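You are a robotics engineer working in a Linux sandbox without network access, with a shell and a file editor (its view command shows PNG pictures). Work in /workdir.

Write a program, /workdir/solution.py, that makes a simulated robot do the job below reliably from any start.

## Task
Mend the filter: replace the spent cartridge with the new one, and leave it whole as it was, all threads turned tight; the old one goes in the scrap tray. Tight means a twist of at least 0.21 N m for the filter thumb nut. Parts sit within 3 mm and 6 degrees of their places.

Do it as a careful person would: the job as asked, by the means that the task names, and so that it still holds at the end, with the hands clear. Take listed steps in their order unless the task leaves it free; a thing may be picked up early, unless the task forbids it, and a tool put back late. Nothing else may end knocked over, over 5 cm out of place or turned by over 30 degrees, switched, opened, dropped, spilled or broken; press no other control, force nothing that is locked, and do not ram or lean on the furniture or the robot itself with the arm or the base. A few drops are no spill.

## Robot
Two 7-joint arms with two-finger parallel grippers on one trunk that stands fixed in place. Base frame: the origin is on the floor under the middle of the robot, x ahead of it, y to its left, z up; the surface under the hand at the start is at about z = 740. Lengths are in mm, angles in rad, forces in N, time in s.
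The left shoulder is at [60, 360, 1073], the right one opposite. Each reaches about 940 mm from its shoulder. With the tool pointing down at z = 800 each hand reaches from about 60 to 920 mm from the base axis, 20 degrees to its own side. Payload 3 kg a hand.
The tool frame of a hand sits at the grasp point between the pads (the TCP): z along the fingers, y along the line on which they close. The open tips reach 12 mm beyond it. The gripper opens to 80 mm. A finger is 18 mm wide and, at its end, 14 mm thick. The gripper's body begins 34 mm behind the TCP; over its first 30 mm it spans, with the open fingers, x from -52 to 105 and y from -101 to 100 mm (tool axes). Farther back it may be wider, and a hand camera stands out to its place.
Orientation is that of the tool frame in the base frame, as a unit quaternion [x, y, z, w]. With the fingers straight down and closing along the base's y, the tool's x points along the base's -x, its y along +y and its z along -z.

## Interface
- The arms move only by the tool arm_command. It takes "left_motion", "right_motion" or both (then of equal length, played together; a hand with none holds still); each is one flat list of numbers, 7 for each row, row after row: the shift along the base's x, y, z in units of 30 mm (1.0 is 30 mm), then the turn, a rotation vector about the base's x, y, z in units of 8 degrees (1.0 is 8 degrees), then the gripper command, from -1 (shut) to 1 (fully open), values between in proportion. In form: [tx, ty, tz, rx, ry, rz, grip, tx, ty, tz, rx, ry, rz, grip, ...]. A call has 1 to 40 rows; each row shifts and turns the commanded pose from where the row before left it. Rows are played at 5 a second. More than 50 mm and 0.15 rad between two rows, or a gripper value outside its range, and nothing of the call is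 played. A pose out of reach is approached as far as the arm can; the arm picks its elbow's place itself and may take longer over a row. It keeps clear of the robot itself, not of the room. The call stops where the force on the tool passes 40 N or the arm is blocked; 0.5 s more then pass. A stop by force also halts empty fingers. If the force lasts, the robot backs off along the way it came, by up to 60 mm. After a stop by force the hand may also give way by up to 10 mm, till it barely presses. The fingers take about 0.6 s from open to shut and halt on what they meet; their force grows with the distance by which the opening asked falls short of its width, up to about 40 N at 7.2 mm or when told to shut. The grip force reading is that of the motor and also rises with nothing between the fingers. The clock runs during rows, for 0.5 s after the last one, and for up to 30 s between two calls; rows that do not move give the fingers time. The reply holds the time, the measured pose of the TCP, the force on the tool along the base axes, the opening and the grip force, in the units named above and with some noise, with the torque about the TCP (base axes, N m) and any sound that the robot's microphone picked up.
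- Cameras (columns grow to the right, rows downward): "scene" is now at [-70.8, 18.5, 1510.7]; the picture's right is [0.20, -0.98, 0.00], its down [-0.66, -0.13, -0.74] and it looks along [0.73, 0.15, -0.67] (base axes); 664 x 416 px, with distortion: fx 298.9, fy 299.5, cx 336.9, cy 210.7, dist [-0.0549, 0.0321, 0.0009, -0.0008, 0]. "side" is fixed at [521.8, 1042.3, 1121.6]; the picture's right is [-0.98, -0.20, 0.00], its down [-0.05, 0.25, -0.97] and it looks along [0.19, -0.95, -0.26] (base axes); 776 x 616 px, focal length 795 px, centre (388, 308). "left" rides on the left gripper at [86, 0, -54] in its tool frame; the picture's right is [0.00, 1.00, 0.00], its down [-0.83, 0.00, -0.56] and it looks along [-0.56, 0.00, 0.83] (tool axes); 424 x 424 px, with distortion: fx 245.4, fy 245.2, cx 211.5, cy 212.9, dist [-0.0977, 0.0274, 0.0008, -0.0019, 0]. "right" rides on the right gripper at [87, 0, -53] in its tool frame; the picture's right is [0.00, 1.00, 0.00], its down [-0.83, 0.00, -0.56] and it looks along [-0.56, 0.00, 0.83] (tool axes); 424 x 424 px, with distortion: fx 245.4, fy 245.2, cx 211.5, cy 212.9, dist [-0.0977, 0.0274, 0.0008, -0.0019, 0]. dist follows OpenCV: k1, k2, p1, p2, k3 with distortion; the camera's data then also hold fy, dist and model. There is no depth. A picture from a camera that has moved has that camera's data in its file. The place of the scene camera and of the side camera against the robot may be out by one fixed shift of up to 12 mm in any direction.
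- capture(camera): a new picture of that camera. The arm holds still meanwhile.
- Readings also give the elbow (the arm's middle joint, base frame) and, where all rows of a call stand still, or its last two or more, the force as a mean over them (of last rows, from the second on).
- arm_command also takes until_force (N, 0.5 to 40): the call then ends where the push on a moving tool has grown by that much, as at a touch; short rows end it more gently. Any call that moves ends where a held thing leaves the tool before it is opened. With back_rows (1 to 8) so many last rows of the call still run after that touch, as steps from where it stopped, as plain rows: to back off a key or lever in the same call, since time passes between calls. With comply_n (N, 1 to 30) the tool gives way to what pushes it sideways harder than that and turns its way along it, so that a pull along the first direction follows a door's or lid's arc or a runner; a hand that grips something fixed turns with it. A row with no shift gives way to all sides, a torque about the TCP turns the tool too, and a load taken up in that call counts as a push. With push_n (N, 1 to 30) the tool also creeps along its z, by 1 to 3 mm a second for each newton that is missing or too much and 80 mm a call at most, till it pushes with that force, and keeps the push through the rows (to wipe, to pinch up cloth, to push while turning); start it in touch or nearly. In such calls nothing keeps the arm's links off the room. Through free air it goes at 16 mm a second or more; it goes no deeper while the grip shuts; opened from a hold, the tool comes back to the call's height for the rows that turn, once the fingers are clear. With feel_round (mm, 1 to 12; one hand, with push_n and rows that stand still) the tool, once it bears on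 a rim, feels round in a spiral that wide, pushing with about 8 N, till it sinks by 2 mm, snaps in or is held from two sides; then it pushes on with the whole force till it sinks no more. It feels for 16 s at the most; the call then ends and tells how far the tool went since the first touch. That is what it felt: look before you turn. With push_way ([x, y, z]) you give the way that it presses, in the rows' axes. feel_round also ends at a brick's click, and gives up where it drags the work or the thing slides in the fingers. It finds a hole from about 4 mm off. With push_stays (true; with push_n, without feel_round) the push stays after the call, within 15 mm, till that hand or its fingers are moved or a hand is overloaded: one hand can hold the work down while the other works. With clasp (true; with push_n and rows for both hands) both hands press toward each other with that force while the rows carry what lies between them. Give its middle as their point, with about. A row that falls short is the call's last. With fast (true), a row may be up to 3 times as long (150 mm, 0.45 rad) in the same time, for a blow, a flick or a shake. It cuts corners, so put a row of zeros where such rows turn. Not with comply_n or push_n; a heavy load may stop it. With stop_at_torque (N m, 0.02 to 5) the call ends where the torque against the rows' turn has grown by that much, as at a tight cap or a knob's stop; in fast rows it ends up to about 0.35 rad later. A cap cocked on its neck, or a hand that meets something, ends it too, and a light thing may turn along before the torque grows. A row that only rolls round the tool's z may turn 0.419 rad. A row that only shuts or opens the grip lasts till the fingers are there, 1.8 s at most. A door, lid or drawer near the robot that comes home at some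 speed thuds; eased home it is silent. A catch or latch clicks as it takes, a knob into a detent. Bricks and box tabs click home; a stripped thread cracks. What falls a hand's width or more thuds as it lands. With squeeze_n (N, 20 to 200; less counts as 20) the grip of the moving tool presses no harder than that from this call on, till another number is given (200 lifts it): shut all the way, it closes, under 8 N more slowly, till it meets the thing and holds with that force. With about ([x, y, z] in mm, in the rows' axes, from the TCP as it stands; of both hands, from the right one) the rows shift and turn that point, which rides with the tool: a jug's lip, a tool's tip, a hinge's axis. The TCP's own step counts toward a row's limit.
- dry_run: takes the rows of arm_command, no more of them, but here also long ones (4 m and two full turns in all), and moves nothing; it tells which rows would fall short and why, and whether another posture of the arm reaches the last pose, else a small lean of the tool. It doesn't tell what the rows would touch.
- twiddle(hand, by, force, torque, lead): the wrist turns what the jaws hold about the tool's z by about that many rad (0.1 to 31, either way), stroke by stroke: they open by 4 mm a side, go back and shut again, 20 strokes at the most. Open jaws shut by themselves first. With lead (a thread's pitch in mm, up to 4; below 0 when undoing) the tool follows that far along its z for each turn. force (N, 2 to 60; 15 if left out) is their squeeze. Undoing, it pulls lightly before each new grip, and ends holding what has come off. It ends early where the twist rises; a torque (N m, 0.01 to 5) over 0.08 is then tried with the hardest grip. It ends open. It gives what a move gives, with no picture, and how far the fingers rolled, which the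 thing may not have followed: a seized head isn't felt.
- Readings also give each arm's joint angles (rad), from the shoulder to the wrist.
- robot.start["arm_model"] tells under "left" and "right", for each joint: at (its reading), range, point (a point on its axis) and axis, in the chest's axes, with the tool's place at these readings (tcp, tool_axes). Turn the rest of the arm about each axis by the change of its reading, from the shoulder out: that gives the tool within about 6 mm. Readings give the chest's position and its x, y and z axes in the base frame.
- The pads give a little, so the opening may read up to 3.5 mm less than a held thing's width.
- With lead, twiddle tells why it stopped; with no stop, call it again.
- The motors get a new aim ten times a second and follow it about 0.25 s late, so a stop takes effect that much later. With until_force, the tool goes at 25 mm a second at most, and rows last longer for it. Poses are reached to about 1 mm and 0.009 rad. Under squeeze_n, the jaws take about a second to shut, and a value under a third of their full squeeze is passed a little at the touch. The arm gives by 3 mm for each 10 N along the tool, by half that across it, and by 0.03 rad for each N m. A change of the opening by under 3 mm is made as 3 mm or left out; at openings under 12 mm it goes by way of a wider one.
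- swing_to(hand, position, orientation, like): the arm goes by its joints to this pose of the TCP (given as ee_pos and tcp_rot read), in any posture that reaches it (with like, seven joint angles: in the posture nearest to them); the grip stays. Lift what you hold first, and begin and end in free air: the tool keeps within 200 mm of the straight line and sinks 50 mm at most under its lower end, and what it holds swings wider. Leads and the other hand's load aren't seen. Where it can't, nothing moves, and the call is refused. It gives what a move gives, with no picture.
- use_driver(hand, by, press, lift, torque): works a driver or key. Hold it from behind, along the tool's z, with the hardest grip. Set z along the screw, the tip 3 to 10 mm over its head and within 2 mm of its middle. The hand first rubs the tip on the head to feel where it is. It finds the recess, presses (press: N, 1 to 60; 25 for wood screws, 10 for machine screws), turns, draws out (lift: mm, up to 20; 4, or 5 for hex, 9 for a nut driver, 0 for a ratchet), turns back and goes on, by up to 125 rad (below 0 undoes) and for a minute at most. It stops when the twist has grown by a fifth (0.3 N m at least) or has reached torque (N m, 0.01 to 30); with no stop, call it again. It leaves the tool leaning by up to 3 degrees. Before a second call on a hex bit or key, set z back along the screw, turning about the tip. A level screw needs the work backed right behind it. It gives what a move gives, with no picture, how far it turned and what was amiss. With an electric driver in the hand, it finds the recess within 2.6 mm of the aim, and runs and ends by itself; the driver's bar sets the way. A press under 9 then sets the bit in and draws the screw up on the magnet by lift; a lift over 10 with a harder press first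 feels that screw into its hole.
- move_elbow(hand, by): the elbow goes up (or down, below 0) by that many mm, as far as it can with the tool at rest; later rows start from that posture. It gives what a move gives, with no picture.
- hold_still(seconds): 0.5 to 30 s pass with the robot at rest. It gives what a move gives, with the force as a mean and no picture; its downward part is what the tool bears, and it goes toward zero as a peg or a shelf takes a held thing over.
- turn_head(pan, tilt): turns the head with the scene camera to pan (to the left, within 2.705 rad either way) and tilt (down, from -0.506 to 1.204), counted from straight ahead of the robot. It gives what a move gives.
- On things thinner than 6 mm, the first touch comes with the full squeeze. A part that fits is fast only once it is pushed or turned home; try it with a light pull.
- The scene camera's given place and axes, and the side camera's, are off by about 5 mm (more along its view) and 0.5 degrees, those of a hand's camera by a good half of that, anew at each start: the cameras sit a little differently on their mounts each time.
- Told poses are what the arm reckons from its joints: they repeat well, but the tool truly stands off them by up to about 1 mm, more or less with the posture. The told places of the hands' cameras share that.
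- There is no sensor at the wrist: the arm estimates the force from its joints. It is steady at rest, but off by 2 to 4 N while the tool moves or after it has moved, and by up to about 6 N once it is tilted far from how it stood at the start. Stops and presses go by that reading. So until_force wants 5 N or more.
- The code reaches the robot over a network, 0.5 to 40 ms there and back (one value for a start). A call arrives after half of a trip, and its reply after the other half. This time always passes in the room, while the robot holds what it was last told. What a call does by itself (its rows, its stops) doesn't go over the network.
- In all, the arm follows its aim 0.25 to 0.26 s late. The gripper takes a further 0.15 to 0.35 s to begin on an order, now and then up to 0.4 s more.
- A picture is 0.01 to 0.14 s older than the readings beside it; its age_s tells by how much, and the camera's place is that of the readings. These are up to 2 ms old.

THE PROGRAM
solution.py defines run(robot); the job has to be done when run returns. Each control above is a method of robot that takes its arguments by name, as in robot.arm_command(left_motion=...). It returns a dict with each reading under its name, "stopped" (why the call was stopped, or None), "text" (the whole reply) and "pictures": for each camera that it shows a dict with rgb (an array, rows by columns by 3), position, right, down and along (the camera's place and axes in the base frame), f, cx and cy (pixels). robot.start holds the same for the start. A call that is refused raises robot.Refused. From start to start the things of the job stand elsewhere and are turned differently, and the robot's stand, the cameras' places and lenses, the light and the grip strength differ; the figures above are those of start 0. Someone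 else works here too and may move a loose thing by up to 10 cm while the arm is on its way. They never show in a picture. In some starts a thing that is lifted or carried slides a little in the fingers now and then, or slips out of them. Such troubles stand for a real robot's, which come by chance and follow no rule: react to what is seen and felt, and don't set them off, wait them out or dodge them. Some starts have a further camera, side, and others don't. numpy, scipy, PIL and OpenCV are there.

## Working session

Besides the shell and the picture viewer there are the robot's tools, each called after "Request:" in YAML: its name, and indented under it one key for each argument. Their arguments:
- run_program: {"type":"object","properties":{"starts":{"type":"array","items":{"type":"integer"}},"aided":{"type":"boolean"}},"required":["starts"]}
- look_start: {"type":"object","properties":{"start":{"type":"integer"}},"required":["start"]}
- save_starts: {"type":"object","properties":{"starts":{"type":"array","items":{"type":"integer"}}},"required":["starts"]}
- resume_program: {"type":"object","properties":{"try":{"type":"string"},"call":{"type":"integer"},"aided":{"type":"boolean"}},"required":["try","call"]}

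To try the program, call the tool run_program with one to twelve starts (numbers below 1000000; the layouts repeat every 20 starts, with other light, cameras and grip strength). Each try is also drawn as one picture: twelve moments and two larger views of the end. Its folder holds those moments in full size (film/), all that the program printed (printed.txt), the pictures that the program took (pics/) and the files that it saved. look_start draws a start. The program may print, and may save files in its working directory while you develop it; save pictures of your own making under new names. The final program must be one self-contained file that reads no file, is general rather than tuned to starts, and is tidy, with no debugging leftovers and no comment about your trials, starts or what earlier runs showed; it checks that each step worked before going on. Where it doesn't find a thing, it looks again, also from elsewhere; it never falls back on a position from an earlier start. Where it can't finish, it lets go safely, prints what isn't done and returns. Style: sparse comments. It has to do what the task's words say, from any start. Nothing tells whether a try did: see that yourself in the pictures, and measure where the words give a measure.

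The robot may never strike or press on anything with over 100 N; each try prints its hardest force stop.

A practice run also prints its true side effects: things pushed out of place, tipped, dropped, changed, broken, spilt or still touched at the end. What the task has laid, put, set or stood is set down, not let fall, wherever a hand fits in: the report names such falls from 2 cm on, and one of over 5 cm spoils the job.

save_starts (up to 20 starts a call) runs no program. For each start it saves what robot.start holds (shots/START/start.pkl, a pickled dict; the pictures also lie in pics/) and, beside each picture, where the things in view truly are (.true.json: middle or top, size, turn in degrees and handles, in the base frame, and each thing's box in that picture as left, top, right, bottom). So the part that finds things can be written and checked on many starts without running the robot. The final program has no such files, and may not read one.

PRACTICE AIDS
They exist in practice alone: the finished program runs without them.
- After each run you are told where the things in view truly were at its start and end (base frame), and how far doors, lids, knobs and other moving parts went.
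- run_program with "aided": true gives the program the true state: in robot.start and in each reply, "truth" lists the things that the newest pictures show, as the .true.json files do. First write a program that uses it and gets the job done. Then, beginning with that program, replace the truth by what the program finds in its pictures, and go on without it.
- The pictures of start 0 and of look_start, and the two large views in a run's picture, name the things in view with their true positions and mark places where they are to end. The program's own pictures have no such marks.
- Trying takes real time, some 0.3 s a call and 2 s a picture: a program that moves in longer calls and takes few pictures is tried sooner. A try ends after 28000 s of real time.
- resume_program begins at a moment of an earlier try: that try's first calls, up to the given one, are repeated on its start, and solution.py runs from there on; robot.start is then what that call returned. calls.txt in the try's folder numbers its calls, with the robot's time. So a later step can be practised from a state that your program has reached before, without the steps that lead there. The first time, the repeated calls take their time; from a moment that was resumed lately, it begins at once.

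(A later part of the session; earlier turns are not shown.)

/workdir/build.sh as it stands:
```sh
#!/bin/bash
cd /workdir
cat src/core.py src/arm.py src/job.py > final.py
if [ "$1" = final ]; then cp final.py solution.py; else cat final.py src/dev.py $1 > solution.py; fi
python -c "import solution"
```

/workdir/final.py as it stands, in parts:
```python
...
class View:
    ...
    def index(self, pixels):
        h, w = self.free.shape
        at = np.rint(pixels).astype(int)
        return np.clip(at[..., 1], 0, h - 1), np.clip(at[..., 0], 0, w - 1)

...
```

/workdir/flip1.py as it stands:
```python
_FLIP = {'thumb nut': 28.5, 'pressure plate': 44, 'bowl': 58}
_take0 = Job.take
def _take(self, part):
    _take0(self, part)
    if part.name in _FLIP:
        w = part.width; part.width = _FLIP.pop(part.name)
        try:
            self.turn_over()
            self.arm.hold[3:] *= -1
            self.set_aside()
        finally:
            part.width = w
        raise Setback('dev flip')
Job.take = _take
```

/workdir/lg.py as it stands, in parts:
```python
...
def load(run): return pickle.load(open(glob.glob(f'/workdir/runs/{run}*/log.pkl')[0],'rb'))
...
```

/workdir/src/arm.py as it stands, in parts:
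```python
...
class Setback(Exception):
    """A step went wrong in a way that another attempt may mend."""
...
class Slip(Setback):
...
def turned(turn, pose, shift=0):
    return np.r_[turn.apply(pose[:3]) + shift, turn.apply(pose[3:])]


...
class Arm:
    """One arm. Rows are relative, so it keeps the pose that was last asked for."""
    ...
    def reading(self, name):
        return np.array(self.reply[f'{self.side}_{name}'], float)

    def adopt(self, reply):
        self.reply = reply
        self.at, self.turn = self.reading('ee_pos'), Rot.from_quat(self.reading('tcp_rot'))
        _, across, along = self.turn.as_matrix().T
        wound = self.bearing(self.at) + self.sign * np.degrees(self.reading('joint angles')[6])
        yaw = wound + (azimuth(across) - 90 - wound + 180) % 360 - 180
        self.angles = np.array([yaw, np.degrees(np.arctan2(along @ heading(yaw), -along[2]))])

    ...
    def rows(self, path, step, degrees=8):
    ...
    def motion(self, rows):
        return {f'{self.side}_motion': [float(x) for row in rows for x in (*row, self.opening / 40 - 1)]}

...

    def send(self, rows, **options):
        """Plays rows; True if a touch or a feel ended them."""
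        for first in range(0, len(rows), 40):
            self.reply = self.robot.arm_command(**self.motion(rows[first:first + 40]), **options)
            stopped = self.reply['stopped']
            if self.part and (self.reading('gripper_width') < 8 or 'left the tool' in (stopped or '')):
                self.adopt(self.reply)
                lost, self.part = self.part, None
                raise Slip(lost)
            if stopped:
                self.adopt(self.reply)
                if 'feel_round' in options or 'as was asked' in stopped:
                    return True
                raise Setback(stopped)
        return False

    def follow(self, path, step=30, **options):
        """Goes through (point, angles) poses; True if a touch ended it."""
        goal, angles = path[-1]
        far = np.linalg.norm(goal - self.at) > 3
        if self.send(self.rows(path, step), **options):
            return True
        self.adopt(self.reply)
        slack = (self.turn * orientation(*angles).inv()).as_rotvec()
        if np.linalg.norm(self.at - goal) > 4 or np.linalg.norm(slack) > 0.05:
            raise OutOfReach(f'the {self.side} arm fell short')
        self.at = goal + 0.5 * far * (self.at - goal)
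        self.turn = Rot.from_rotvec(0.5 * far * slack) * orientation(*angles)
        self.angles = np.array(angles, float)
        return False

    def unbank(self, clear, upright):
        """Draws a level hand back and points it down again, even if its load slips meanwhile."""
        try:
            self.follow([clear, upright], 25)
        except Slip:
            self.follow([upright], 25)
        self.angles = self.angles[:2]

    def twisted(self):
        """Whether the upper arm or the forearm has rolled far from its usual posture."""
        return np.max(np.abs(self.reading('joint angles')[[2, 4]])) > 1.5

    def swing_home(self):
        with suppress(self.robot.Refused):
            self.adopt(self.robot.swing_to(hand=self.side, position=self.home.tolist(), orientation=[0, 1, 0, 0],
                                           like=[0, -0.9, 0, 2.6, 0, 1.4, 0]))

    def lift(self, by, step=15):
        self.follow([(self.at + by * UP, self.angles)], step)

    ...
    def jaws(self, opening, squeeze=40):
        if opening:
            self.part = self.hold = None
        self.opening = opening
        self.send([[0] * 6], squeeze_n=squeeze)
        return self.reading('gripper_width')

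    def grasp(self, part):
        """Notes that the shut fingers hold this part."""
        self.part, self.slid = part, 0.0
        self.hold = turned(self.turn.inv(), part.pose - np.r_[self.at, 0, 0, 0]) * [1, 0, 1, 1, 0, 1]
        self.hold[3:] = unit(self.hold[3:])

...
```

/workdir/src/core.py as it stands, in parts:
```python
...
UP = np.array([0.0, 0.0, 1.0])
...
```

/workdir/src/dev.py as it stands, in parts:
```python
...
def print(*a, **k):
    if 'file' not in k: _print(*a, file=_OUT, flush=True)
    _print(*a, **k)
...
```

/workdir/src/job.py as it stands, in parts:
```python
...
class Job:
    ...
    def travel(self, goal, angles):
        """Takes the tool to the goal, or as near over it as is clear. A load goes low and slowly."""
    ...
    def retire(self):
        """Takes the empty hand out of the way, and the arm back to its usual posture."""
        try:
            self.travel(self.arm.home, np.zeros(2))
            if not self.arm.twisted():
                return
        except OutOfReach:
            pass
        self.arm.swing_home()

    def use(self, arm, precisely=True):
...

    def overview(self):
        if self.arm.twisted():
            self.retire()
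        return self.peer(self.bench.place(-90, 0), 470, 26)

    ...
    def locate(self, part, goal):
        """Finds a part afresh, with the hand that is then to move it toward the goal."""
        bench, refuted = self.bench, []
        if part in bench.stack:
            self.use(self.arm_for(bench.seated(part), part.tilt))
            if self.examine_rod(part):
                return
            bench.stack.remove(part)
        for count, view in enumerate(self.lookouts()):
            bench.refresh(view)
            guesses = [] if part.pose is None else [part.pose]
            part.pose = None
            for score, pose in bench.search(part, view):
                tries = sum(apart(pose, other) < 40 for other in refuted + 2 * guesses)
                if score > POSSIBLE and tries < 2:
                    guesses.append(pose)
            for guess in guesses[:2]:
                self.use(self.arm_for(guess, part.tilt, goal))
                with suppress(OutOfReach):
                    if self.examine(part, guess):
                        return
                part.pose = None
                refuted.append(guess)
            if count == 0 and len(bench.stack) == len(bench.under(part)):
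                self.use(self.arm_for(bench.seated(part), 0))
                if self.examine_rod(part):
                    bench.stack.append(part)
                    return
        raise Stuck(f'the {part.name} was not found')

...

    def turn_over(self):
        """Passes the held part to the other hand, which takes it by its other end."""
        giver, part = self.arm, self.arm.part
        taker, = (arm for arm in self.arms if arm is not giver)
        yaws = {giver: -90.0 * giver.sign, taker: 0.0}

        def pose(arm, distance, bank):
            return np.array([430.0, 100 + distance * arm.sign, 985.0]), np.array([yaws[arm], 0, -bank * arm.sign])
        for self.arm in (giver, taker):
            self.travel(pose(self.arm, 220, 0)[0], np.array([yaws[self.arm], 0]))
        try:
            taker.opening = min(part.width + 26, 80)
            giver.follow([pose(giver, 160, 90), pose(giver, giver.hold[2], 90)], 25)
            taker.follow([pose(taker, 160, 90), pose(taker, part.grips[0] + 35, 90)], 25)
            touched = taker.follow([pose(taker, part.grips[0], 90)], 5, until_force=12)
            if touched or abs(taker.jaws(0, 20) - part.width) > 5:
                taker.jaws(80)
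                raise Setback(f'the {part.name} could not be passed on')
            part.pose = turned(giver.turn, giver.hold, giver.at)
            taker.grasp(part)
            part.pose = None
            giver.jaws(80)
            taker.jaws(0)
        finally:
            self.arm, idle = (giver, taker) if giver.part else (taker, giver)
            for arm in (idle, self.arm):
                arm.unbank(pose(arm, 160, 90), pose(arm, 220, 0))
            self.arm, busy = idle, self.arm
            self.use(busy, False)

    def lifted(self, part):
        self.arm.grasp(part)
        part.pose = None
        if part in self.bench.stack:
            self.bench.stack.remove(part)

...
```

```bash
cd /workdir && cat > mv.py <<'E'
import pickle,sys,numpy as np
np.set_printoptions(precision=2,suppress=True,linewidth=220)
M=pickle.load(open(f'runs/{sys.argv[1]}/mov.pkl','rb')); a,b=float(sys.argv[2]),float(sys.argv[3]); last={}
for c,n,d in M:
    for h in d:
        p,q,e,f,w=d[h]
        if a<=c<=b and (h not in last or np.abs(np.subtract(q,last[h])).max()>0.02): print(f'{c:5.0f} {h[0]} {np.round(p).astype(int)} q{np.array(q)} el{np.round(e).astype(int)} F{np.round(f).astype(int)} w{w:.0f}')
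        last[h]=q
E
grep -E "stop:|SWING|turn_over|Setback|dry" runs/021_start17/dev.txt | cut -c1-200 | head -20; python mv.py 021_start17 395 470; echo; grep -E "stop:|SWING|turn_over|Setback" runs/021_start18/dev.txt | cut -c1-200
```

```text
[   165]   stop: twiddle it has come off its thread and is still held [721.4, 124.5, 915.0] [-0.2, 2.6, -0.1] []
[   265] turn_over right [ 0.2  0.   7.4  0.  -0.   1. ]
Setback: dev flip
[   340] turn_over left [-0.5  0.   6.1  0.   0.  -1. ]
[   432] turn_over right [-0.7  0.  36.4 -0.   0.   1. ]
Setback: dev flip
[   469]   stop: arm_command stopped in row 4 (right hand): the arm was blocked (forearm on something outside); the commanded pose is now the measured one [431.0, 319.2, 1000.3] [0.0, 1.7, 1.8] []
[   476]   stop: arm_command stopped in row 2 (right hand): the arm was blocked (forearm on something outside); the commanded pose is now the measured one [429.0, -106.4, 984.0] [-1.2, -0.7, -0.8] []
Setback: stopped in row 2 (right hand): the arm was blocked (forearm on something outside); the commanded pose is now the measured one
  395 l [722 124 876] q[ 0.15  0.71  0.23  1.56 -0.19  0.89  0.45] el[ 321  301 1260] F[-2  1  3] w80
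  399 l [ 722  124 1009] q[ 0.15  0.55  0.25  1.47 -0.15  1.15  0.42] el[ 287  306 1301] F[-2  0 -2] w58
  403 l [430 320 985] q[-0.2  -0.43  0.33  2.74  0.19  0.83 -1.6 ] el[   5  322 1393] F[-1  1  0] w58
  406 r [ 429 -120  985] q[-0.22 -0.28  0.8   2.52  0.27  0.83  0.37] el[  42 -295 1393] F[-2  1  2] w80
  410 l [431 136 985] q[ 0.15  0.07 -0.1   2.65  1.62  1.55 -2.72] el[ 163  353 1383] F[3 2 0] w58
  414 r [430  28 986] q[ 0.12  0.18  0.38  2.5   1.99  1.3  -1.17] el[ 186 -314 1371] F[-1  0  2] w80
  416 r [430  64 985] q[ 0.16  0.23  0.42  2.44  2.05  1.24 -1.18] el[ 197 -304 1364] F[0 1 1] w80
  425 l [431 321 985] q[-0.16 -0.43  0.28  2.74  0.15  0.82 -1.58] el[   5  328 1393] F[0 0 2] w80
  428 r [ 429 -120  985] q[-0.19 -0.27  0.77  2.53  0.26  0.82  0.39] el[  44 -298 1393] F[-2  1  1] w58
  432 l [ 330  340 1150] q[-0.49 -1.04  0.38  2.63  0.33  1.52 -0.31] el[-132  223 1299] F[-2  0  1] w80
  435 r [504 134 844] q[ 0.31  0.75  0.6   1.73 -0.55  0.83  1.16] el[ 299 -234 1257] F[-2  0  2] w58
  439 r [504 135 826] q[ 0.33  0.79  0.58  1.72 -0.56  0.81  1.17] el[ 303 -228 1247] F[-1  1 -1] w58
  444 r [503 135 865] q[ 0.3   0.71  0.61  1.74 -0.52  0.86  1.15] el[ 291 -237 1268] F[-2  1  1] w80
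  447 r [504 135 990] q[ 0.26  0.53  0.69  1.68 -0.37  1.07  1.06] el[ 253 -255 1314] F[-2  0  1] w80
  448 r [ 503  134 1059] q[ 0.23  0.47  0.74  1.58 -0.34  1.22  1.04] el[ 240 -260 1327] F[-2  1  2] w80
  449 r [ 473  116 1108] q[ 0.16  0.3   0.79  1.67 -0.23  1.25  1.  ] el[ 199 -278 1357] F[-2  1  2] w80
  453 r [ 521  136 1033] q[ 0.26  0.53  0.7   1.56 -0.36  1.19  1.03] el[ 253 -254 1314] F[-3  0  1] w80
  455 r [457 136 933] q[ 0.27  0.53  0.7   1.85 -0.42  0.91  1.17] el[ 252 -252 1315] F[-1  0  0] w80
  457 r [504 137 892] q[ 0.3   0.67  0.62  1.72 -0.48  0.91  1.13] el[ 283 -239 1279] F[-1  1  1] w80
  461 r [504 136 825] q[ 0.34  0.79  0.57  1.72 -0.56  0.81  1.18] el[ 303 -227 1247] F[-2  2  1] w80
  464 r [504 136 843] q[ 0.33  0.75  0.59  1.72 -0.54  0.83  1.16] el[ 297 -231 1257] F[-2  1 -1] w58
  467 r [ 430 -120  984] q[-1.41  0.46  1.99  2.51 -0.54  0.92 -0.59] el[ 152 -457 1371] F[-2  1  0] w58
  469 l [ 431  319 1000] q[-0.57 -0.56  0.69  2.7   0.43  0.94 -0.23] el[  -7  255 1375] F[-1  1  2] w80

[   189]   stop: twiddle it has come off its thread and is still held [652.9, 5.2, 919.7] [0.7, 0.1, -2.7] []
[   270] turn_over left [-0.5  0.   6.2 -0.  -0.   1. ]
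Setback: dev flip
[   349] turn_over right [ 0.5 -0.   6.7  0.  -0.  -1. ]
[   396]   stop: arm_command stopped in row 9 (right hand): the arm was blocked; the commanded pose is now the measured one [430.0, 320.1, 1000.2] [0.0, 0.7, -0.8] []
[   404]   stop: arm_command stopped in row 2 (right hand): the arm was blocked; the commanded pose is now the measured one [432.2, -69.2, 984.0] [0.1, 1.0, -0.7] []
Setback: stopped in row 2 (right hand): the arm was blocked; the commanded pose is now the measured one
[   450]   stop: arm_command stopped in row 12 (right hand): the arm was blocked; the commanded pose is now the measured one [430.0, 320.5, 984.7] [-0.8, 0.3, -0.6] []
[   458]   stop: arm_command stopped in row 2 (right hand): the arm was blocked; the commanded pose is now the measured one [431.6, -53.7, 984.7] [0.5, 1.6, 0.7] []
Setback: stopped in row 2 (right hand): the arm was blocked; the commanded pose is now the measured one
[   507]   stop: arm_command stopped in row 6 (right hand): the held thing left the tool; the commanded pose is now the measured one [652.3, 5.0, 921.9] [-2.8, 2.4, 2.7] []
Setback: the spent cartridge slipped out
[   646]   stop: arm_command stopped in row 3 (right hand): it sank and bears again, or is held from two sides; the commanded pose is now the measured one [652.6, 5.3, 885.9] [0.0, 0.2, 3.5] []
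Setback: the bowl has moved
[   686] SWING right ([328.9, -339.1, 1149.3], [2.321, 1.196, -2.576, 2.611, 0.527, 1.648, -0.546])
[   953]   stop: twiddle the twist at the wrist rose to the torque asked for [653.7, 5.2, 902.0] [-0.1, -0.1, 0.5] []
```

```bash
cd /workdir && python - <<'E'
s=open('src/arm.py').read()
a=s.index("    def send(self, rows, **options):"); b=s.index("    def follow(")
s=s[:a]+'''    def heed(self, reply):
        """Takes in the reply to a move; returns why the move was stopped, if it was."""
        self.reply, stopped = reply, reply['stopped']
        slipped = self.part and (self.reading('gripper_width') < 8 or 'left the tool' in (stopped or ''))
        if stopped or slipped:
            self.adopt(reply)
        if slipped:
            lost, self.part = self.part, None
            raise Slip(lost)
        return stopped

    def send(self, rows, **options):
        """Plays rows; True if a touch or a feel ended them."""
        for first in range(0, len(rows), 40):
            stopped = self.heed(self.robot.arm_command(**self.motion(rows[first:first + 40]), **options))
            if stopped and ('feel_round' in options or 'as was asked' in stopped):
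                return True
            if stopped:
                raise Setback(stopped)
        return False

'''+s[b:]
a=s.index("    def unbank("); b=s.index("    def twisted(")
s=s[:a]+s[b:]
a=s.index("    def swing_home("); b=s.index("    def lift(")
s=s[:a]+'''    def swing(self, at, angles, like=(0, -0.9, 0, 2.6, 0, 1.4, 0)):
        """Goes through free air by its joints, to end in a posture like the given one."""
        try:
            stopped = self.heed(self.robot.swing_to(hand=self.side, position=at.tolist(), like=list(like),
                                                    orientation=orientation(*angles).as_quat().tolist()))
        except self.robot.Refused as refusal:
            raise Setback(str(refusal))
        except Slip:
            self.swing(at, angles, like)
            raise
        self.adopt(self.reply)
        if stopped:
            raise Setback(stopped)

'''+s[b:]
open('src/arm.py','w').write(s)
s=open('src/job.py').read()
s=s.replace("        self.arm.swing_home()\n","        self.arm.swing(self.arm.home, (0, 0))\n")
s=s.replace('''    def overview(self):
        if self.arm.twisted():
            self.retire()
''','''    def overview(self):
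''')
s=s.replace('''        bench, refuted = self.bench, []
''','''        bench, refuted = self.bench, []
        if self.arm.twisted():
            self.retire()
''')
a=s.index("    def turn_over(self):"); b=s.index("    def lifted(")
s=s[:a]+'''    def turn_over(self):
        """Passes the held part to the other hand, which takes it by its other end."""
        giver, part = self.arm, self.arm.part
        taker, = (arm for arm in self.arms if arm is not giver)

        def level(arm, distance):
            return np.array([430.0, distance * arm.sign, 1000.0]), np.array([90 * (arm is giver), 0, 90]) * -arm.sign
        self.travel(level(giver, 200)[0], giver.angles)
        taker.opening = min(part.width + 26, 80)
        try:
            for arm, roll in ((giver, -2.7), (taker, -1.15)):
                arm.swing(*level(arm, 170), like=(0, 0, 0, 2.65, 1.65, 1.5, roll))
            giver.follow([level(giver, giver.hold[2])], 25)
            taker.follow([level(taker, part.grips[0] + 35)], 25)
            touched = taker.follow([level(taker, part.grips[0])], 5, until_force=12)
            if touched or abs(taker.jaws(0, 20) - part.width) > 5:
                taker.jaws(80)
                raise Setback(f'the {part.name} could not be passed on')
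            taker.grasp(part, turned(giver.turn, giver.hold, giver.at))
            giver.jaws(80)
            taker.jaws(0)
        finally:
            self.arm, idle = (giver, taker) if giver.part else (taker, giver)
            if abs(idle.at[1]) < 160:
                idle.follow([level(idle, 170)], 25)
            idle.swing(idle.home, (0, 0))
            self.arm.swing(level(self.arm, 100)[0], (0, 0))

'''+s[b:]
s=s.replace("        self.arm.grasp(part)\n","        self.arm.grasp(part, part.pose)\n")
open('src/job.py','w').write(s)
s=open('src/arm.py').read()
s=s.replace("def grasp(self, part):","def grasp(self, part, pose):").replace("turned(self.turn.inv(), part.pose - np.r_","turned(self.turn.inv(), pose - np.r_")
open('src/arm.py','w').write(s)
E
./build.sh flip1.py
```

```text
(no output)
```

Request:
run_program:
  starts: [17,18]
  aided: true

```text
start 17: the program ran to its end; ended at 470 s after 180 calls; force stops 0; side effects: wf bowl is still touched; picture: runs/022_start17/film.png
truly, at the start (base frame, mm): filter head middle [722.0, 124.0, 828.0], turned -92.0 degrees; new cartridge middle [557.0, -37.0, 786.0], turned 43.0 degrees; pressure plate middle [722.0, 124.0, 874.0], turned -92.0 degrees; filter bowl middle [722.0, 124.0, 840.0], turned -92.0 degrees; filter thumb nut middle [722.0, 124.0, 896.0], turned -92.0 degrees; spent cartridge middle [722.0, 124.0, 828.0], turned -92.0 degrees; scrap top [649.0, 311.0, 753.0], turned -93.0 degrees; scrap tray middle [649.0, 311.0, 764.0], turned -93.0 degrees
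truly, at the end (base frame, mm): filter head middle [722.0, 124.0, 828.0], turned -92.0 degrees; new cartridge middle [557.0, -37.0, 786.0], turned 43.0 degrees; pressure plate middle [722.0, 124.0, 874.0], turned -92.0 degrees; filter bowl middle [430.0, 100.0, 964.0], turned -179.0 degrees; filter thumb nut middle [399.0, 4.0, 748.0], turned -54.0 degrees; spent cartridge middle [722.0, 124.0, 828.0], turned -92.0 degrees; scrap top [649.0, 312.0, 753.0], turned -93.0 degrees; filter parts board middle [679.0, 110.0, 744.0], turned -93.0 degrees; scrap tray middle [649.0, 312.0, 764.0], turned -93.0 degrees
Setback: it found no way there; nothing moved
Setback: dev flip
Setback: it found no way there; nothing moved
Stopped, because there is no place for the bowl. Not done: take off the bowl; take off the pressure plate; put the spent cartridge in the scrap tray; fit the new cartridge; fit the pressure plate; fit the bowl; screw the thumb nut tight; see that the spent cartridge is still in the tray
While clearing the hand: there is no place for the bowl
While clearing the hand: there is no place for the bowl
cpu 33 pics 52

start 18: the program ran to its end; ended at 812 s after 361 calls; force stops 0; side effects: pressed on walls with the arm or base; picture: runs/022_start18/film.png
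truly, at the start (base frame, mm): filter head middle [653.0, 4.0, 828.0], turned -88.0 degrees; new cartridge middle [599.0, -251.0, 786.0], turned 34.0 degrees; pressure plate middle [653.0, 4.0, 874.0], turned -88.0 degrees; filter bowl middle [653.0, 4.0, 840.0], turned -88.0 degrees; filter thumb nut middle [653.0, 4.0, 896.0], turned -88.0 degrees; spent cartridge middle [653.0, 4.0, 828.0], turned -88.0 degrees; scrap top [581.0, 176.0, 753.0], turned -84.0 degrees; filter parts board middle [642.0, -18.0, 744.0], turned -84.0 degrees; scrap tray middle [581.0, 176.0, 764.0], turned -84.0 degrees
truly, at the end (base frame, mm): filter head middle [653.0, 4.0, 828.0], turned -89.0 degrees; new cartridge middle [654.0, 5.0, 828.0], turned 49.0 degrees; pressure plate middle [653.0, 5.0, 874.0], turned 91.0 degrees; filter bowl middle [467.0, -72.0, 789.0], turned -166.0 degrees; filter thumb nut middle [420.0, 90.0, 748.0], turned -148.0 degrees; spent cartridge middle [582.0, 179.0, 790.0], turned -74.0 degrees; scrap top [581.0, 176.0, 753.0], turned -84.0 degrees; filter parts board middle [641.0, -18.0, 744.0], turned -84.0 degrees
Setback: it found no way there; nothing moved
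Setback: dev flip
Setback: dev flip
Setback: stopped in row 8 (right hand): the arm was blocked (forearm on something outside); the commanded pose is now the measured one
Setback: stopped in row 3 (right hand): the arm was blocked (forearm on something outside); the commanded pose is now the measured one
Setback: stopped in row 1 (right hand): the arm was blocked (forearm on something outside); the commanded pose is now the measured one
Setback: stopped in row 2 (right hand): the arm was blocked (forearm on something outside); the commanded pose is now the measured one
Setback: stopped in row 2 (right hand): the arm was blocked; the commanded pose is now the measured one
Setback: stopped in row 2 (right hand): the arm was blocked; the commanded pose is now the measured one
Setback: stopped in row 2 (right hand): the arm was blocked; the commanded pose is now the measured one
Setback: stopped in row 1 (right hand): the arm was blocked (forearm on something outside); the commanded pose is now the measured one
Setback: stopped in row 2 (right hand): the arm was blocked (forearm on something outside); the commanded pose is now the measured one
Setback: stopped in row 2 (right hand): the arm was blocked (forearm on something outside); the commanded pose is now the measured one
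Setback: stopped in row 2 (right hand): the arm was blocked (forearm on something outside); the commanded pose is now the measured one
Stopped, because stopped in row 2 (right hand): the arm was blocked (forearm on something outside); the commanded pose is now the measured one. Not done: fit the bowl; screw the thumb nut tight; see that the spent cartridge is still in the tray
While clearing the hand: stopped in row 2 (right hand): the arm was blocked (forearm on something outside); the commanded pose is now the measured one
While clearing the hand: stopped in row 1 (right hand): the arm was blocked (forearm on something outside); the commanded pose is now the measured one
cpu 35 pics 74
```

```bash
cd /workdir && for r in runs/022_*; do grep -E "stop:|SWING|turn_over|Setback|pull_" $r/dev.txt | cut -c1-170; echo; done
```

```text
[   166]   stop: twiddle it has come off its thread and is still held [722.2, 124.3, 915.6] [0.1, 2.5, 0.7] []
[   232] SWING right ([330.0, -339.9, 1149.4], [0.321, -0.967, -0.175, 2.648, -0.145, 1.456, 0.239])
[   233] SWING left ([429.3, 199.5, 1000.1], [2.489, 0.665, -2.1, 2.595, 0.679, 1.031, 1.662])
Setback: it found no way there; nothing moved
[   323] SWING left ([429.5, 199.8, 998.2], [-0.061, -0.38, 0.475, 2.632, 0.223, 0.864, 0.236])
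[   328] SWING right ([330.1, -340.2, 1150.5], [0.024, -0.949, 0.037, 2.646, 0.028, 1.443, 0.042])
[   343] SWING left ([431.2, 170.2, 999.5], [-0.033, 0.021, -0.017, 2.665, 1.524, 1.592, -2.686])
[   347] SWING right ([430.0, -36.7, 999.8], [0.244, 0.063, 0.094, 2.602, 1.868, 1.407, -1.119])
[   350] turn_over right [ 0.6  0.  36.8 -0.  -0.   1. ]
Setback: dev flip
[   467] SWING right ([330.0, -341.2, 1150.6], [-0.148, -0.962, 0.155, 2.642, 0.126, 1.457, -0.072])
[   468] SWING left ([430.2, 199.0, 999.7], [0.394, -0.34, 0.016, 2.634, 0.009, 0.846, 0.4])
Setback: it found no way there; nothing moved

[   188]   stop: twiddle it has come off its thread and is still held [653.3, 4.4, 918.1] [0.0, -0.1, -2.2] []
[   240] SWING left ([329.3, 339.7, 1150.3], [0.159, -0.953, -0.059, 2.646, -0.049, 1.447, 0.133])
Setback: it found no way there; nothing moved
[   315] SWING right ([430.2, -200.0, 999.1], [-0.668, -0.668, 1.056, 2.59, 0.679, 1.037, -0.11])
[   320] SWING left ([329.9, 339.7, 1150.2], [0.024, -0.949, 0.037, 2.646, 0.028, 1.445, 0.044])
[   333] SWING right ([430.1, -169.9, 1000.0], [-0.106, 0.017, 0.056, 2.665, 1.52, 1.592, -2.683])
[   338] SWING left ([430.8, 37.3, 999.4], [0.243, 0.065, 0.094, 2.602, 1.871, 1.412, -1.117])
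[   341] turn_over left [ 0.5 -0.  36.6  0.  -0.   1. ]
Setback: dev flip
[   391] SWING left ([429.9, 200.0, 999.5], [-0.159, -0.4, 0.572, 2.623, 0.278, 0.881, 0.197])
[   396] SWING right ([330.0, -340.1, 1150.1], [0.021, -0.949, 0.037, 2.648, 0.033, 1.442, 0.038])
[   410] SWING left ([430.2, 169.8, 1000.3], [-0.061, 0.021, 0.01, 2.665, 1.524, 1.595, -2.686])
[   414] SWING right ([429.4, -36.9, 1000.5], [0.246, 0.063, 0.091, 2.604, 1.869, 1.417, -1.119])
[   417] turn_over right [-0.4 -0.  36.5  0.   0.  -1. ]
[   458] SWING right ([430.7, -200.1, 999.3], [-0.14, -0.394, 0.552, 2.625, 0.264, 0.873, 0.209])
[   463] SWING left ([330.6, 340.0, 1150.0], [0.021, -0.948, 0.037, 2.646, 0.033, 1.443, 0.037])
[   478] SWING right ([429.1, -169.8, 1000.3], [-0.051, 0.016, 0.0, 2.667, 1.518, 1.592, -2.681])
[   482] SWING left ([430.5, 11.9, 1000.5], [0.288, 0.082, 0.115, 2.571, 1.922, 1.372, -1.122])
[   485] turn_over left [ 0.1  0.  11.8 -0.  -0.   1. ]
Setback: dev flip
[   533] SWING left ([430.1, 199.8, 1000.0], [-0.086, -0.384, 0.497, 2.625, 0.234, 0.873, 0.237])
[   539] SWING right ([329.8, -340.0, 1150.2], [0.019, -0.948, 0.038, 2.646, 0.033, 1.445, 0.038])
[   555] SWING left ([430.4, 170.1, 999.7], [-0.044, 0.021, -0.007, 2.662, 1.52, 1.593, -2.684])
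[   559] SWING right ([429.9, -11.9, 1000.8], [0.279, 0.086, 0.122, 2.573, 1.925, 1.382, -1.121])
[   563] turn_over right [ 0.4 -0.  11.3  0.  -0.  -1. ]
[   682] SWING right ([328.8, -340.2, 1149.1], [2.244, 1.239, -2.545, 2.604, 0.565, 1.689, -0.604])
[   725]   stop: arm_command stopped in row 3 (right hand): it sank and bears again, or is held from two sides; the commanded pose is now the measured one [652.2, 5.6, 88
[   778]   stop: arm_command stopped in row 8 (right hand): the arm was blocked (forearm on something outside); the commanded pose is now the measured one [413.6, -176.3,
Setback: stopped in row 8 (right hand): the arm was blocked (forearm on something outside); the commanded pose is now the measured one
[   782]   stop: arm_command stopped in row 3 (right hand): the arm was blocked (forearm on something outside); the commanded pose is now the measured one [406.5, -186.9,
Setback: stopped in row 3 (right hand): the arm was blocked (forearm on something outside); the commanded pose is now the measured one
[   784]   stop: arm_command stopped in row 1 (right hand): the arm was blocked (forearm on something outside); the commanded pose is now the measured one [407.2, -186.6,
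Setback: stopped in row 1 (right hand): the arm was blocked (forearm on something outside); the commanded pose is now the measured one
[   786]   stop: arm_command stopped in row 2 (right hand): the arm was blocked (forearm on something outside); the commanded pose is now the measured one [406.0, -186.1,
Setback: stopped in row 2 (right hand): the arm was blocked (forearm on something outside); the commanded pose is now the measured one
[   790]   stop: arm_command stopped in row 2 (right hand): the arm was blocked; the commanded pose is now the measured one [401.8, -186.2, 1005.8] [0.2, 1.1, -0.4] []
Setback: stopped in row 2 (right hand): the arm was blocked; the commanded pose is now the measured one
[   793]   stop: arm_command stopped in row 2 (right hand): the arm was blocked; the commanded pose is now the measured one [400.1, -185.4, 1005.9] [-0.5, 0.8, 0.3] []
Setback: stopped in row 2 (right hand): the arm was blocked; the commanded pose is now the measured one
[   796]   stop: arm_command stopped in row 2 (right hand): the arm was blocked; the commanded pose is now the measured one [399.3, -184.2, 1005.9] [-0.9, 0.5, -0.1] []
Setback: stopped in row 2 (right hand): the arm was blocked; the commanded pose is now the measured one
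[   798]   stop: arm_command stopped in row 1 (right hand): the arm was blocked (forearm on something outside); the commanded pose is now the measured one [399.9, -184.4,
Setback: stopped in row 1 (right hand): the arm was blocked (forearm on something outside); the commanded pose is now the measured one
[   800]   stop: arm_command stopped in row 2 (right hand): the arm was blocked (forearm on something outside); the commanded pose is now the measured one [398.9, -183.3,
Setback: stopped in row 2 (right hand): the arm was blocked (forearm on something outside); the commanded pose is now the measured one
[   804]   stop: arm_command stopped in row 2 (right hand): the arm was blocked (forearm on something outside); the commanded pose is now the measured one [395.1, -184.4,
Setback: stopped in row 2 (right hand): the arm was blocked (forearm on something outside); the commanded pose is now the measured one
[   808]   stop: arm_command stopped in row 2 (right hand): the arm was blocked (forearm on something outside); the commanded pose is now the measured one [394.0, -184.6,
Setback: stopped in row 2 (right hand): the arm was blocked (forearm on something outside); the commanded pose is now the measured one
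[   809]   stop: arm_command stopped in row 2 (right hand): the arm was blocked (forearm on something outside); the commanded pose is now the measured one [391.9, -184.7,
[   811]   stop: arm_command stopped in row 1 (right hand): the arm was blocked (forearm on something outside); the commanded pose is now the measured one [392.4, -185.0,
```

```bash
cd /workdir && python mv.py 022_start18 735 783 | cut -c1-120; python - <<'E'
import pickle,glob,numpy as np
for f in sorted(glob.glob('/workdir/runs/02[12]*/mov.pkl')):
    M=pickle.load(open(f,'rb'))
    for h in ('left','right'):
        E=np.array([d[h][2] for c,n,d in M]); Q=np.array([d[h][1] for c,n,d in M])
        print(f[14:26],h,'elbow |y| pct',np.percentile(abs(E[:,1]),[50,90,97,100]).round(),'z min',E[:,2].min(),'|q1|>1.2:',(abs(Q[:,0])>1.2).mean().round(2))
E
```

```text
  735 r [653   6 910] q[ 0.05  0.73  0.63  1.57 -0.5   1.    0.83] el[ 318 -298 1264] F[ 0  0 -2] w49
  738 r [ 642   21 1017] q[ 0.18  0.56  0.5   1.5  -0.28  1.16  1.7 ] el[ 277 -279 1304] F[ 1  1 -1] w80
  741 r [642 -11 993] q[-0.12  0.63  0.83  1.59 -0.51  1.15 -0.13] el[ 297 -327 1295] F[0 0 0] w80
  744 r [651   6 950] q[ 0.05  0.67  0.64  1.56 -0.44  1.05  0.8 ] el[ 305 -299 1281] F[0 1 0] w80
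  746 r [ 433  -32 1108] q[-0.15 -0.27  0.81  2.17  0.21  1.16  0.55] el[  40 -296 1393] F[1 1 0] w80
  751 r [ 488 -143  952] q[-0.26 -0.03  0.73  2.44  0.04  0.73  0.44] el[ 123 -320 1391] F[1 1 1] w80
  753 r [ 424 -142  853] q[-0.2   0.12  0.7   2.65 -0.19  0.41  0.67] el[ 168 -327 1379] F[1 0 2] w80
  757 r [ 470 -113  836] q[ 0.16  0.65  0.65  2.   -0.92  1.54 -0.25] el[ 292 -271 1285] F[0 0 1] w80
  760 r [ 470 -113  769] q[ 0.22  0.8   0.58  1.94 -0.98  1.48 -0.18] el[ 318 -257 1244] F[1 1 2] w80
  763 r [ 470 -113  796] q[ 0.2   0.73  0.6   1.97 -0.95  1.49 -0.21] el[ 308 -262 1262] F[ 0  1 -2] w58
  769 r [466 -72 841] q[-0.64  0.66  1.17  2.5  -2.23  0.72  2.06] el[ 281 -430 1303] F[ 0  1 -1] w58
  772 r [467 -72 821] q[-0.77  1.01  1.24  2.53 -2.33  0.98  1.89] el[ 317 -499 1218] F[0 2 2] w58
  777 r [466 -71 869] q[-0.86  0.94  1.38  2.57 -2.2   0.95  1.83] el[ 293 -508 1247] F[ 1  1 -2] w80
  778 r [466 -71 873] q[-0.87  0.94  1.4   2.57 -2.18  0.94  1.82] el[ 291 -510 1248] F[ 1  1 -3] w80
  781 r [ 414 -176  979] q[-1.57  0.96  1.99  2.81 -1.44  0.96  1.3 ] el[ 135 -600 1281] F[ 0  1 -1] w80
  782 r [ 414 -176  989] q[-1.58  0.98  2.02  2.8  -1.41  0.98  1.28] el[ 131 -603 1279] F[-1  1 -2] w80
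021_start17/ left elbow |y| pct [329. 353. 374. 387.] z min 1260.0 |q1|>1.2: 0.0
021_start17/ right elbow |y| pct [297. 442. 458. 492.] z min 1229.0 |q1|>1.2: 0.04
021_start18/ left elbow |y| pct [301. 341. 399. 400.] z min 1289.9 |q1|>1.2: 0.0
021_start18/ right elbow |y| pct [256. 325. 401. 624.] z min 1143.0 |q1|>1.2: 0.32
022_start17/ left elbow |y| pct [323. 362. 368. 394.] z min 1255.1 |q1|>1.2: 0.02
022_start17/ right elbow |y| pct [362. 442. 442. 442.] z min 1217.9 |q1|>1.2: 0.0
022_start18/ left elbow |y| pct [361. 364. 398. 399.] z min 1271.0 |q1|>1.2: 0.0
022_start18/ right elbow |y| pct [320. 601. 614. 616.] z min 1193.9 |q1|>1.2: 0.22
```

```bash
cd /workdir && cat > exp1.py <<'E'
def run(robot):
    np.set_printoptions(precision=2, suppress=True, linewidth=200)
    arm = Arm(robot, 'right'); left = Arm(robot, 'left')
    left.swing(left.home, (0, 0))
    def show(tag): print(tag, arm.reading('ee_pos').round(), arm.reading('joint angles'), arm.reading('elbow').round())
    def go(goal, angles, chunk=40, step=33, verbose=False, guard=False):
        rows = arm.rows([(np.array(goal, float), angles)], step)
        for k in range(0, len(rows), chunk):
            arm.send(rows[k:k + chunk]); arm.adopt(arm.reply)
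            if verbose: show('   ')
            if guard and abs(arm.reading('elbow')[1]) > 440:
                arm.adopt(robot.move_elbow(hand='right', by=200)); show('   up')
    far, near = (650, 60, 960), (330, -340, 1150)
    for name, kw in (('one', {}), ('slow', dict(step=12)), ('chunks', dict(chunk=3, verbose=True)), ('up', {})):
        arm.swing(np.array([500., -100, 1100]), (0, 0)); go(far, (0, 0)); show('far')
        if name == 'up': arm.adopt(robot.move_elbow(hand='right', by=200)); show('raised')
        go(near, (0, 0), **kw); show(name)
        if arm.twisted():
            go(far, (0, 0), chunk=4, verbose=True, guard=True); go((430, -200, 1000), (0, 0), chunk=4, verbose=True, guard=True)
E
cat src/core.py src/arm.py exp1.py > solution.py
```

```text
(no output)
```

Request:
run_program:
  starts: [17]
  aided: true

```text
start 17: the program ran to its end; ended at 46 s after 20 calls; force stops 0; side effects: none; picture: runs/023_start17/film.png
truly, at the start (base frame, mm): filter head middle [722.0, 124.0, 828.0], turned -92.0 degrees; new cartridge middle [557.0, -37.0, 786.0], turned 43.0 degrees; pressure plate middle [722.0, 124.0, 874.0], turned -92.0 degrees; filter bowl middle [722.0, 124.0, 840.0], turned -92.0 degrees; filter thumb nut middle [722.0, 124.0, 896.0], turned -92.0 degrees; spent cartridge middle [722.0, 124.0, 828.0], turned -92.0 degrees; scrap top [649.0, 311.0, 753.0], turned -93.0 degrees; scrap tray middle [649.0, 311.0, 764.0], turned -93.0 degrees
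truly, at the end (base frame, mm): filter head middle [722.0, 124.0, 828.0], turned -92.0 degrees; new cartridge middle [557.0, -37.0, 786.0], turned 43.0 degrees; pressure plate middle [722.0, 124.0, 874.0], turned -92.0 degrees; filter bowl middle [722.0, 124.0, 840.0], turned -92.0 degrees; filter thumb nut middle [722.0, 124.0, 896.0], turned -92.0 degrees; spent cartridge middle [722.0, 124.0, 828.0], turned -92.0 degrees; scrap top [649.0, 311.0, 753.0], turned -93.0 degrees
far [650.  60. 959.] [ 0.18  0.75  0.6   1.38 -0.44  1.15  0.84] [ 312. -266. 1258.]
one [ 331. -339. 1149.] [-0.22 -0.97  0.21  2.64  0.17  1.46 -0.12] [-147. -296. 1318.]
far [649.  61. 960.] [ 0.19  0.75  0.6   1.38 -0.43  1.15  0.84] [ 312. -265. 1258.]
slow [ 332. -340. 1148.] [-0.23 -0.97  0.21  2.65  0.18  1.45 -0.13] [-146. -294. 1318.]
far [649.  60. 960.] [ 0.19  0.75  0.59  1.38 -0.43  1.14  0.84] [ 311. -265. 1258.]
    [594. -11. 993.] [-0.05  0.43  0.71  1.81 -0.33  1.02  0.79] [ 252. -316. 1334.]
    [ 538.  -82. 1027.] [-0.23  0.08  0.77  2.11 -0.07  0.96  0.58] [ 156. -324. 1383.]
    [ 482. -152. 1060.] [-0.24 -0.28  0.67  2.34  0.21  1.03  0.29] [  47. -304. 1395.]
    [ 424. -223. 1095.] [-0.21 -0.59  0.51  2.51  0.3   1.17  0.1 ] [ -44. -297. 1376.]
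    [ 368. -294. 1128.] [-0.2  -0.84  0.32  2.62  0.25  1.34 -0.04] [-114. -298. 1343.]
    [ 331. -340. 1150.] [-0.22 -0.98  0.2   2.65  0.17  1.45 -0.13] [-148. -297. 1317.]
chunks [ 331. -340. 1150.] [-0.22 -0.98  0.2   2.65  0.17  1.45 -0.13] [-148. -297. 1317.]
far [651.  60. 961.] [ 0.19  0.74  0.59  1.38 -0.43  1.15  0.84] [ 311. -265. 1259.]
raised [651.  60. 961.] [ 0.55  0.66  0.09  1.4  -0.07  1.09  0.66] [ 277. -219. 1273.]
up [ 329. -340. 1149.] [ 0.27 -0.97 -0.14  2.65 -0.12  1.45  0.2 ] [-143. -429. 1319.]
```

```bash
cd /workdir && python - <<'E'
import pickle,glob,numpy as np
np.set_printoptions(precision=2,suppress=True,linewidth=220)
for f in sorted(glob.glob('/workdir/runs/02[12]*/mov.pkl')):
    M=pickle.load(open(f,'rb'))
    for h in ('left','right'):
        for k in range(2,len(M)-2):
            a,b=M[k-1][2][h],M[k][2][h]
            if (abs(a[1][0])<1.2 and abs(b[1][0])>=1.2) or (abs(a[2][1])<500<=abs(b[2][1])):
                print(f[14:25],h)
                for j in range(k-1,k+2):
                    p,q,e,_,w=M[j][2][h]; print(f'   {M[j][0]:4.0f}',np.round(p).astype(int),np.array(q),np.round(e).astype(int),round(w))
E
```

```text
021_start17 right
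    464 [504 136 843] [ 0.33  0.75  0.59  1.72 -0.54  0.83  1.16] [ 297 -231 1257] 58
    467 [ 430 -120  984] [-1.41  0.46  1.99  2.51 -0.54  0.92 -0.59] [ 152 -457 1371] 58
    469 [ 430 -120  984] [-1.4   0.47  1.99  2.5  -0.55  0.92 -0.59] [ 153 -458 1370] 58
021_start18 right
    391 [ 652    5 1010] [-0.02  0.64  0.75  1.49 -0.46  1.19  0.81] [ 298 -309 1291] 58
    394 [ 430 -120  984] [-1.35  0.52  1.94  2.5  -0.6   0.94 -0.55] [ 163 -470 1363] 58
    396 [ 430 -119  985] [-1.35  0.52  1.94  2.5  -0.6   0.94 -0.55] [ 163 -470 1363] 58
021_start18 right
    396 [ 430 -119  985] [-1.35  0.52  1.94  2.5  -0.6   0.94 -0.55] [ 163 -470 1363] 58
    398 [430 -82 984] [-1.31  1.1   1.52  2.72 -0.66  0.25 -0.86] [ 213 -612 1213] 58
    404 [430 -82 984] [-1.31  1.1   1.52  2.72 -0.66  0.25 -0.86] [ 214 -612 1213] 58
021_start18 right
    450 [ 431 -120  985] [ 1.17 -0.24 -0.6   2.53 -0.18  0.81 -0.86] [ 100 -386 1396] 23
    452 [431 -66 984] [ 1.89 -1.3  -1.59  2.73  0.54  0.12 -2.04] [ 233 -624 1156] 23
    458 [431 -66 984] [ 1.89 -1.3  -1.59  2.73  0.54  0.12 -2.04] [ 233 -624 1156] 23
021_start18 right
    499 [641 -12 994] [ 1.16  0.6  -0.77  1.61  0.45  1.12 -0.68] [ 203 -175 1301] 80
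    501 [650   5 950] [ 1.23  0.77 -0.88  1.55  0.64  1.13  0.21] [ 207 -138 1262] 80
    504 [653   3 901] [ 1.02  0.66 -0.33  1.98  0.93 -0.25 -0.41] [ 216 -156 1275] 68
021_start18 right
    510 [653   5 920] [ 1.09  0.63 -0.41  1.99  0.93 -0.2  -0.4 ] [ 203 -155 1283] 80
    512 [653   5 988] [ 1.39  0.58 -0.77  2.03  0.89 -0.02 -0.3 ] [ 156 -151 1305] 80
    514 [ 642   20 1017] [ 1.4   0.89 -1.2   1.45  0.84  1.37  1.12] [ 182 -113 1248] 80
021_start18 right
    523 [653   6 901] [ 1.2   0.75 -0.52  1.77  1.8  -0.11 -1.18] [ 195 -125 1255] 68
    525 [653   5 856] [ 1.3   0.91 -0.66  1.72  2.06  0.   -1.3 ] [ 185  -94 1215] 68
    527 [653   5 856] [ 1.3   0.91 -0.66  1.72  2.06  0.   -1.3 ] [ 186  -94 1215] 41
021_start18 right
    542 [579 177 818] [ 1.12  0.95 -0.18  1.64  1.07 -0.27 -0.6 ] [ 205  -92 1191] 66
    543 [579 177 858] [ 1.25  0.88 -0.33  1.69  1.11 -0.17 -0.56] [ 179  -90 1214] 66
    546 [ 432  -32 1108] [ 2.49  0.59 -1.97  2.15  0.56  1.29  0.28] [ -14 -208 1353] 80
021_start18 right
    564 [ 564 -250  875] [ 0.37  0.23 -0.15  2.34  0.06  0.57  0.17] [ 207 -316 1361] 80
    569 [ 598 -250  855] [ 1.66  1.14 -1.21  2.34  2.41  0.5  -1.3 ] [ 111  -55 1179] 68
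    571 [ 598 -250  810] [ 1.61  1.24 -1.13  2.29  2.53  0.53 -1.32] [ 121  -47 1143] 68
022_start17 left
    228 [722 124 939] [ 0.55  0.62 -0.26  1.54  0.19  1.    2.01] [ 283  249 1284] 28
    232 [ 429  199 1000] [ 2.49  0.67 -2.1   2.6   0.68  1.03  1.66] [ -26  205 1347] 28
    233 [ 429  200 1000] [ 2.49  0.67 -2.1   2.6   0.68  1.03  1.66] [ -26  205 1347] 28
022_start18 right
    237 [653   4 940] [-0.07  0.74  0.79  1.56 -0.58  1.07 -3.36] [ 320 -319 1266] 28
    240 [ 429 -201 1000] [-1.79  0.57  2.2   2.61 -0.55  0.96 -3.4 ] [  97 -501 1365] 28
    241 [ 430 -201 1000] [-1.79  0.57  2.2   2.61 -0.55  0.96 -3.4 ] [  97 -501 1365] 28
022_start18 right
    266 [ 434  -32 1109] [-0.74 -0.7   1.21  2.13  0.67  1.36  0.21] [ -22 -180 1332] 80
    271 [461  89 934] [-1.21 -0.81  1.89  1.94  0.89  1.1   0.29] [  46 -101 1271] 80
    273 [418  89 859] [-1.16 -0.86  1.99  2.06  1.02  0.95  0.27] [  24  -90 1253] 80
022_start18 right
    278 [ 330 -339 1150] [-0.53 -1.06  0.41  2.63  0.36  1.53 -0.33] [-129 -211 1294] 80
    284 [ 641   20 1018] [-1.75 -0.88  1.96  1.45  0.81  1.36  1.12] [ 183 -115 1251] 80
    288 [641 -12 993] [-1.89 -0.67  2.23  1.59  0.57  1.17 -0.74] [ 195 -156 1289] 80
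022_start18 right
    642 [ 564 -250  874] [-0.23  0.26  0.43  2.35 -0.2   0.57  0.36] [ 216 -361 1360] 80
    646 [ 598 -250  855] [ 1.52  0.91 -1.11  2.29  2.49  0.35 -1.57] [ 146  -92 1238] 68
    649 [ 598 -250  810] [ 1.49  1.04 -1.05  2.25  2.6   0.41 -1.58] [ 155  -74 1198] 68
022_start18 right
    675 [654   6 896] [ 1.06  0.75 -0.4   1.63  2.25 -0.18 -1.71] [ 219 -139 1253] 68
    682 [ 329 -340 1149] [ 2.24  1.24 -2.54  2.6   0.56  1.69 -0.6 ] [ -76 -115 1240] 68
    688 [ 330 -340 1150] [ 0.02 -0.95  0.04  2.65  0.03  1.45  0.04] [-149 -361 1324] 68
022_start18 right
    772 [467 -72 821] [-0.77  1.01  1.24  2.53 -2.33  0.98  1.89] [ 317 -499 1218] 58
    773 [467 -72 823] [-0.77  1.01  1.25  2.53 -2.32  0.98  1.88] [ 316 -500 1220] 58
    774 [466 -72 821] [-0.76  1.01  1.24  2.53 -2.33  0.98  1.89] [ 317 -499 1219] 58
022_start18 right
    774 [466 -72 821] [-0.76  1.01  1.24  2.53 -2.33  0.98  1.89] [ 317 -499 1219] 58
    776 [466 -72 820] [-0.77  1.01  1.24  2.53 -2.34  0.98  1.89] [ 317 -500 1218] 80
    777 [466 -71 869] [-0.86  0.94  1.38  2.57 -2.2   0.95  1.83] [ 293 -508 1247] 80
022_start18 right
    778 [466 -71 873] [-0.87  0.94  1.4   2.57 -2.18  0.94  1.82] [ 291 -510 1248] 80
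    781 [ 414 -176  979] [-1.57  0.96  1.99  2.81 -1.44  0.96  1.3 ] [ 135 -600 1281] 80
    781 [ 414 -176  979] [-1.57  0.96  1.99  2.81 -1.44  0.96  1.3 ] [ 135 -600 1281] 80
```

```bash
cd /workdir && awk '$2>762 && $2<783' runs/022_start18/calls.txt | tr '\n' ';'; cat > exp1.py <<'E'
def run(robot):
    np.set_printoptions(precision=2, suppress=True, linewidth=200)
    arm = Arm(robot, 'right')
    def show(tag): print(tag, arm.reply['clock'], arm.reading('ee_pos').round(), arm.reading('joint angles'), arm.reading('elbow').round(), arm.reply.get('stopped'))
    def go(goal, angles, chunk=3, step=33):
        rows = arm.rows([(np.array(goal, float), angles)], step)
        for k in range(0, len(rows), chunk):
            if abs(arm.reading('elbow')[1]) > 420:
                arm.reply = robot.move_elbow(hand='right', by=200); show('   up')
            arm.send(rows[k:k + chunk]); show('   ')
        arm.adopt(arm.reply)
    show('start'); print(arm.angles)
    go(arm.at + 30 * UP, arm.angles)
    go(arm.home, (0, 0))
    go((650, 0, 1000), (0, 0))
    go((430, -100, 950), (0, 0))
E
cat src/core.py src/arm.py exp1.py > solution.py
```

```text
323 762.7 s arm_command;324 768.6 s arm_command;325 772.4 s arm_command;326 773.1 s arm_command;327 774.4 s arm_command;328 775.5 s arm_command;329 777.1 s arm_command;330 777.8 s arm_command;331 780.6 s arm_command;332 781.3 s arm_command;333 782.0 s arm_command;
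```

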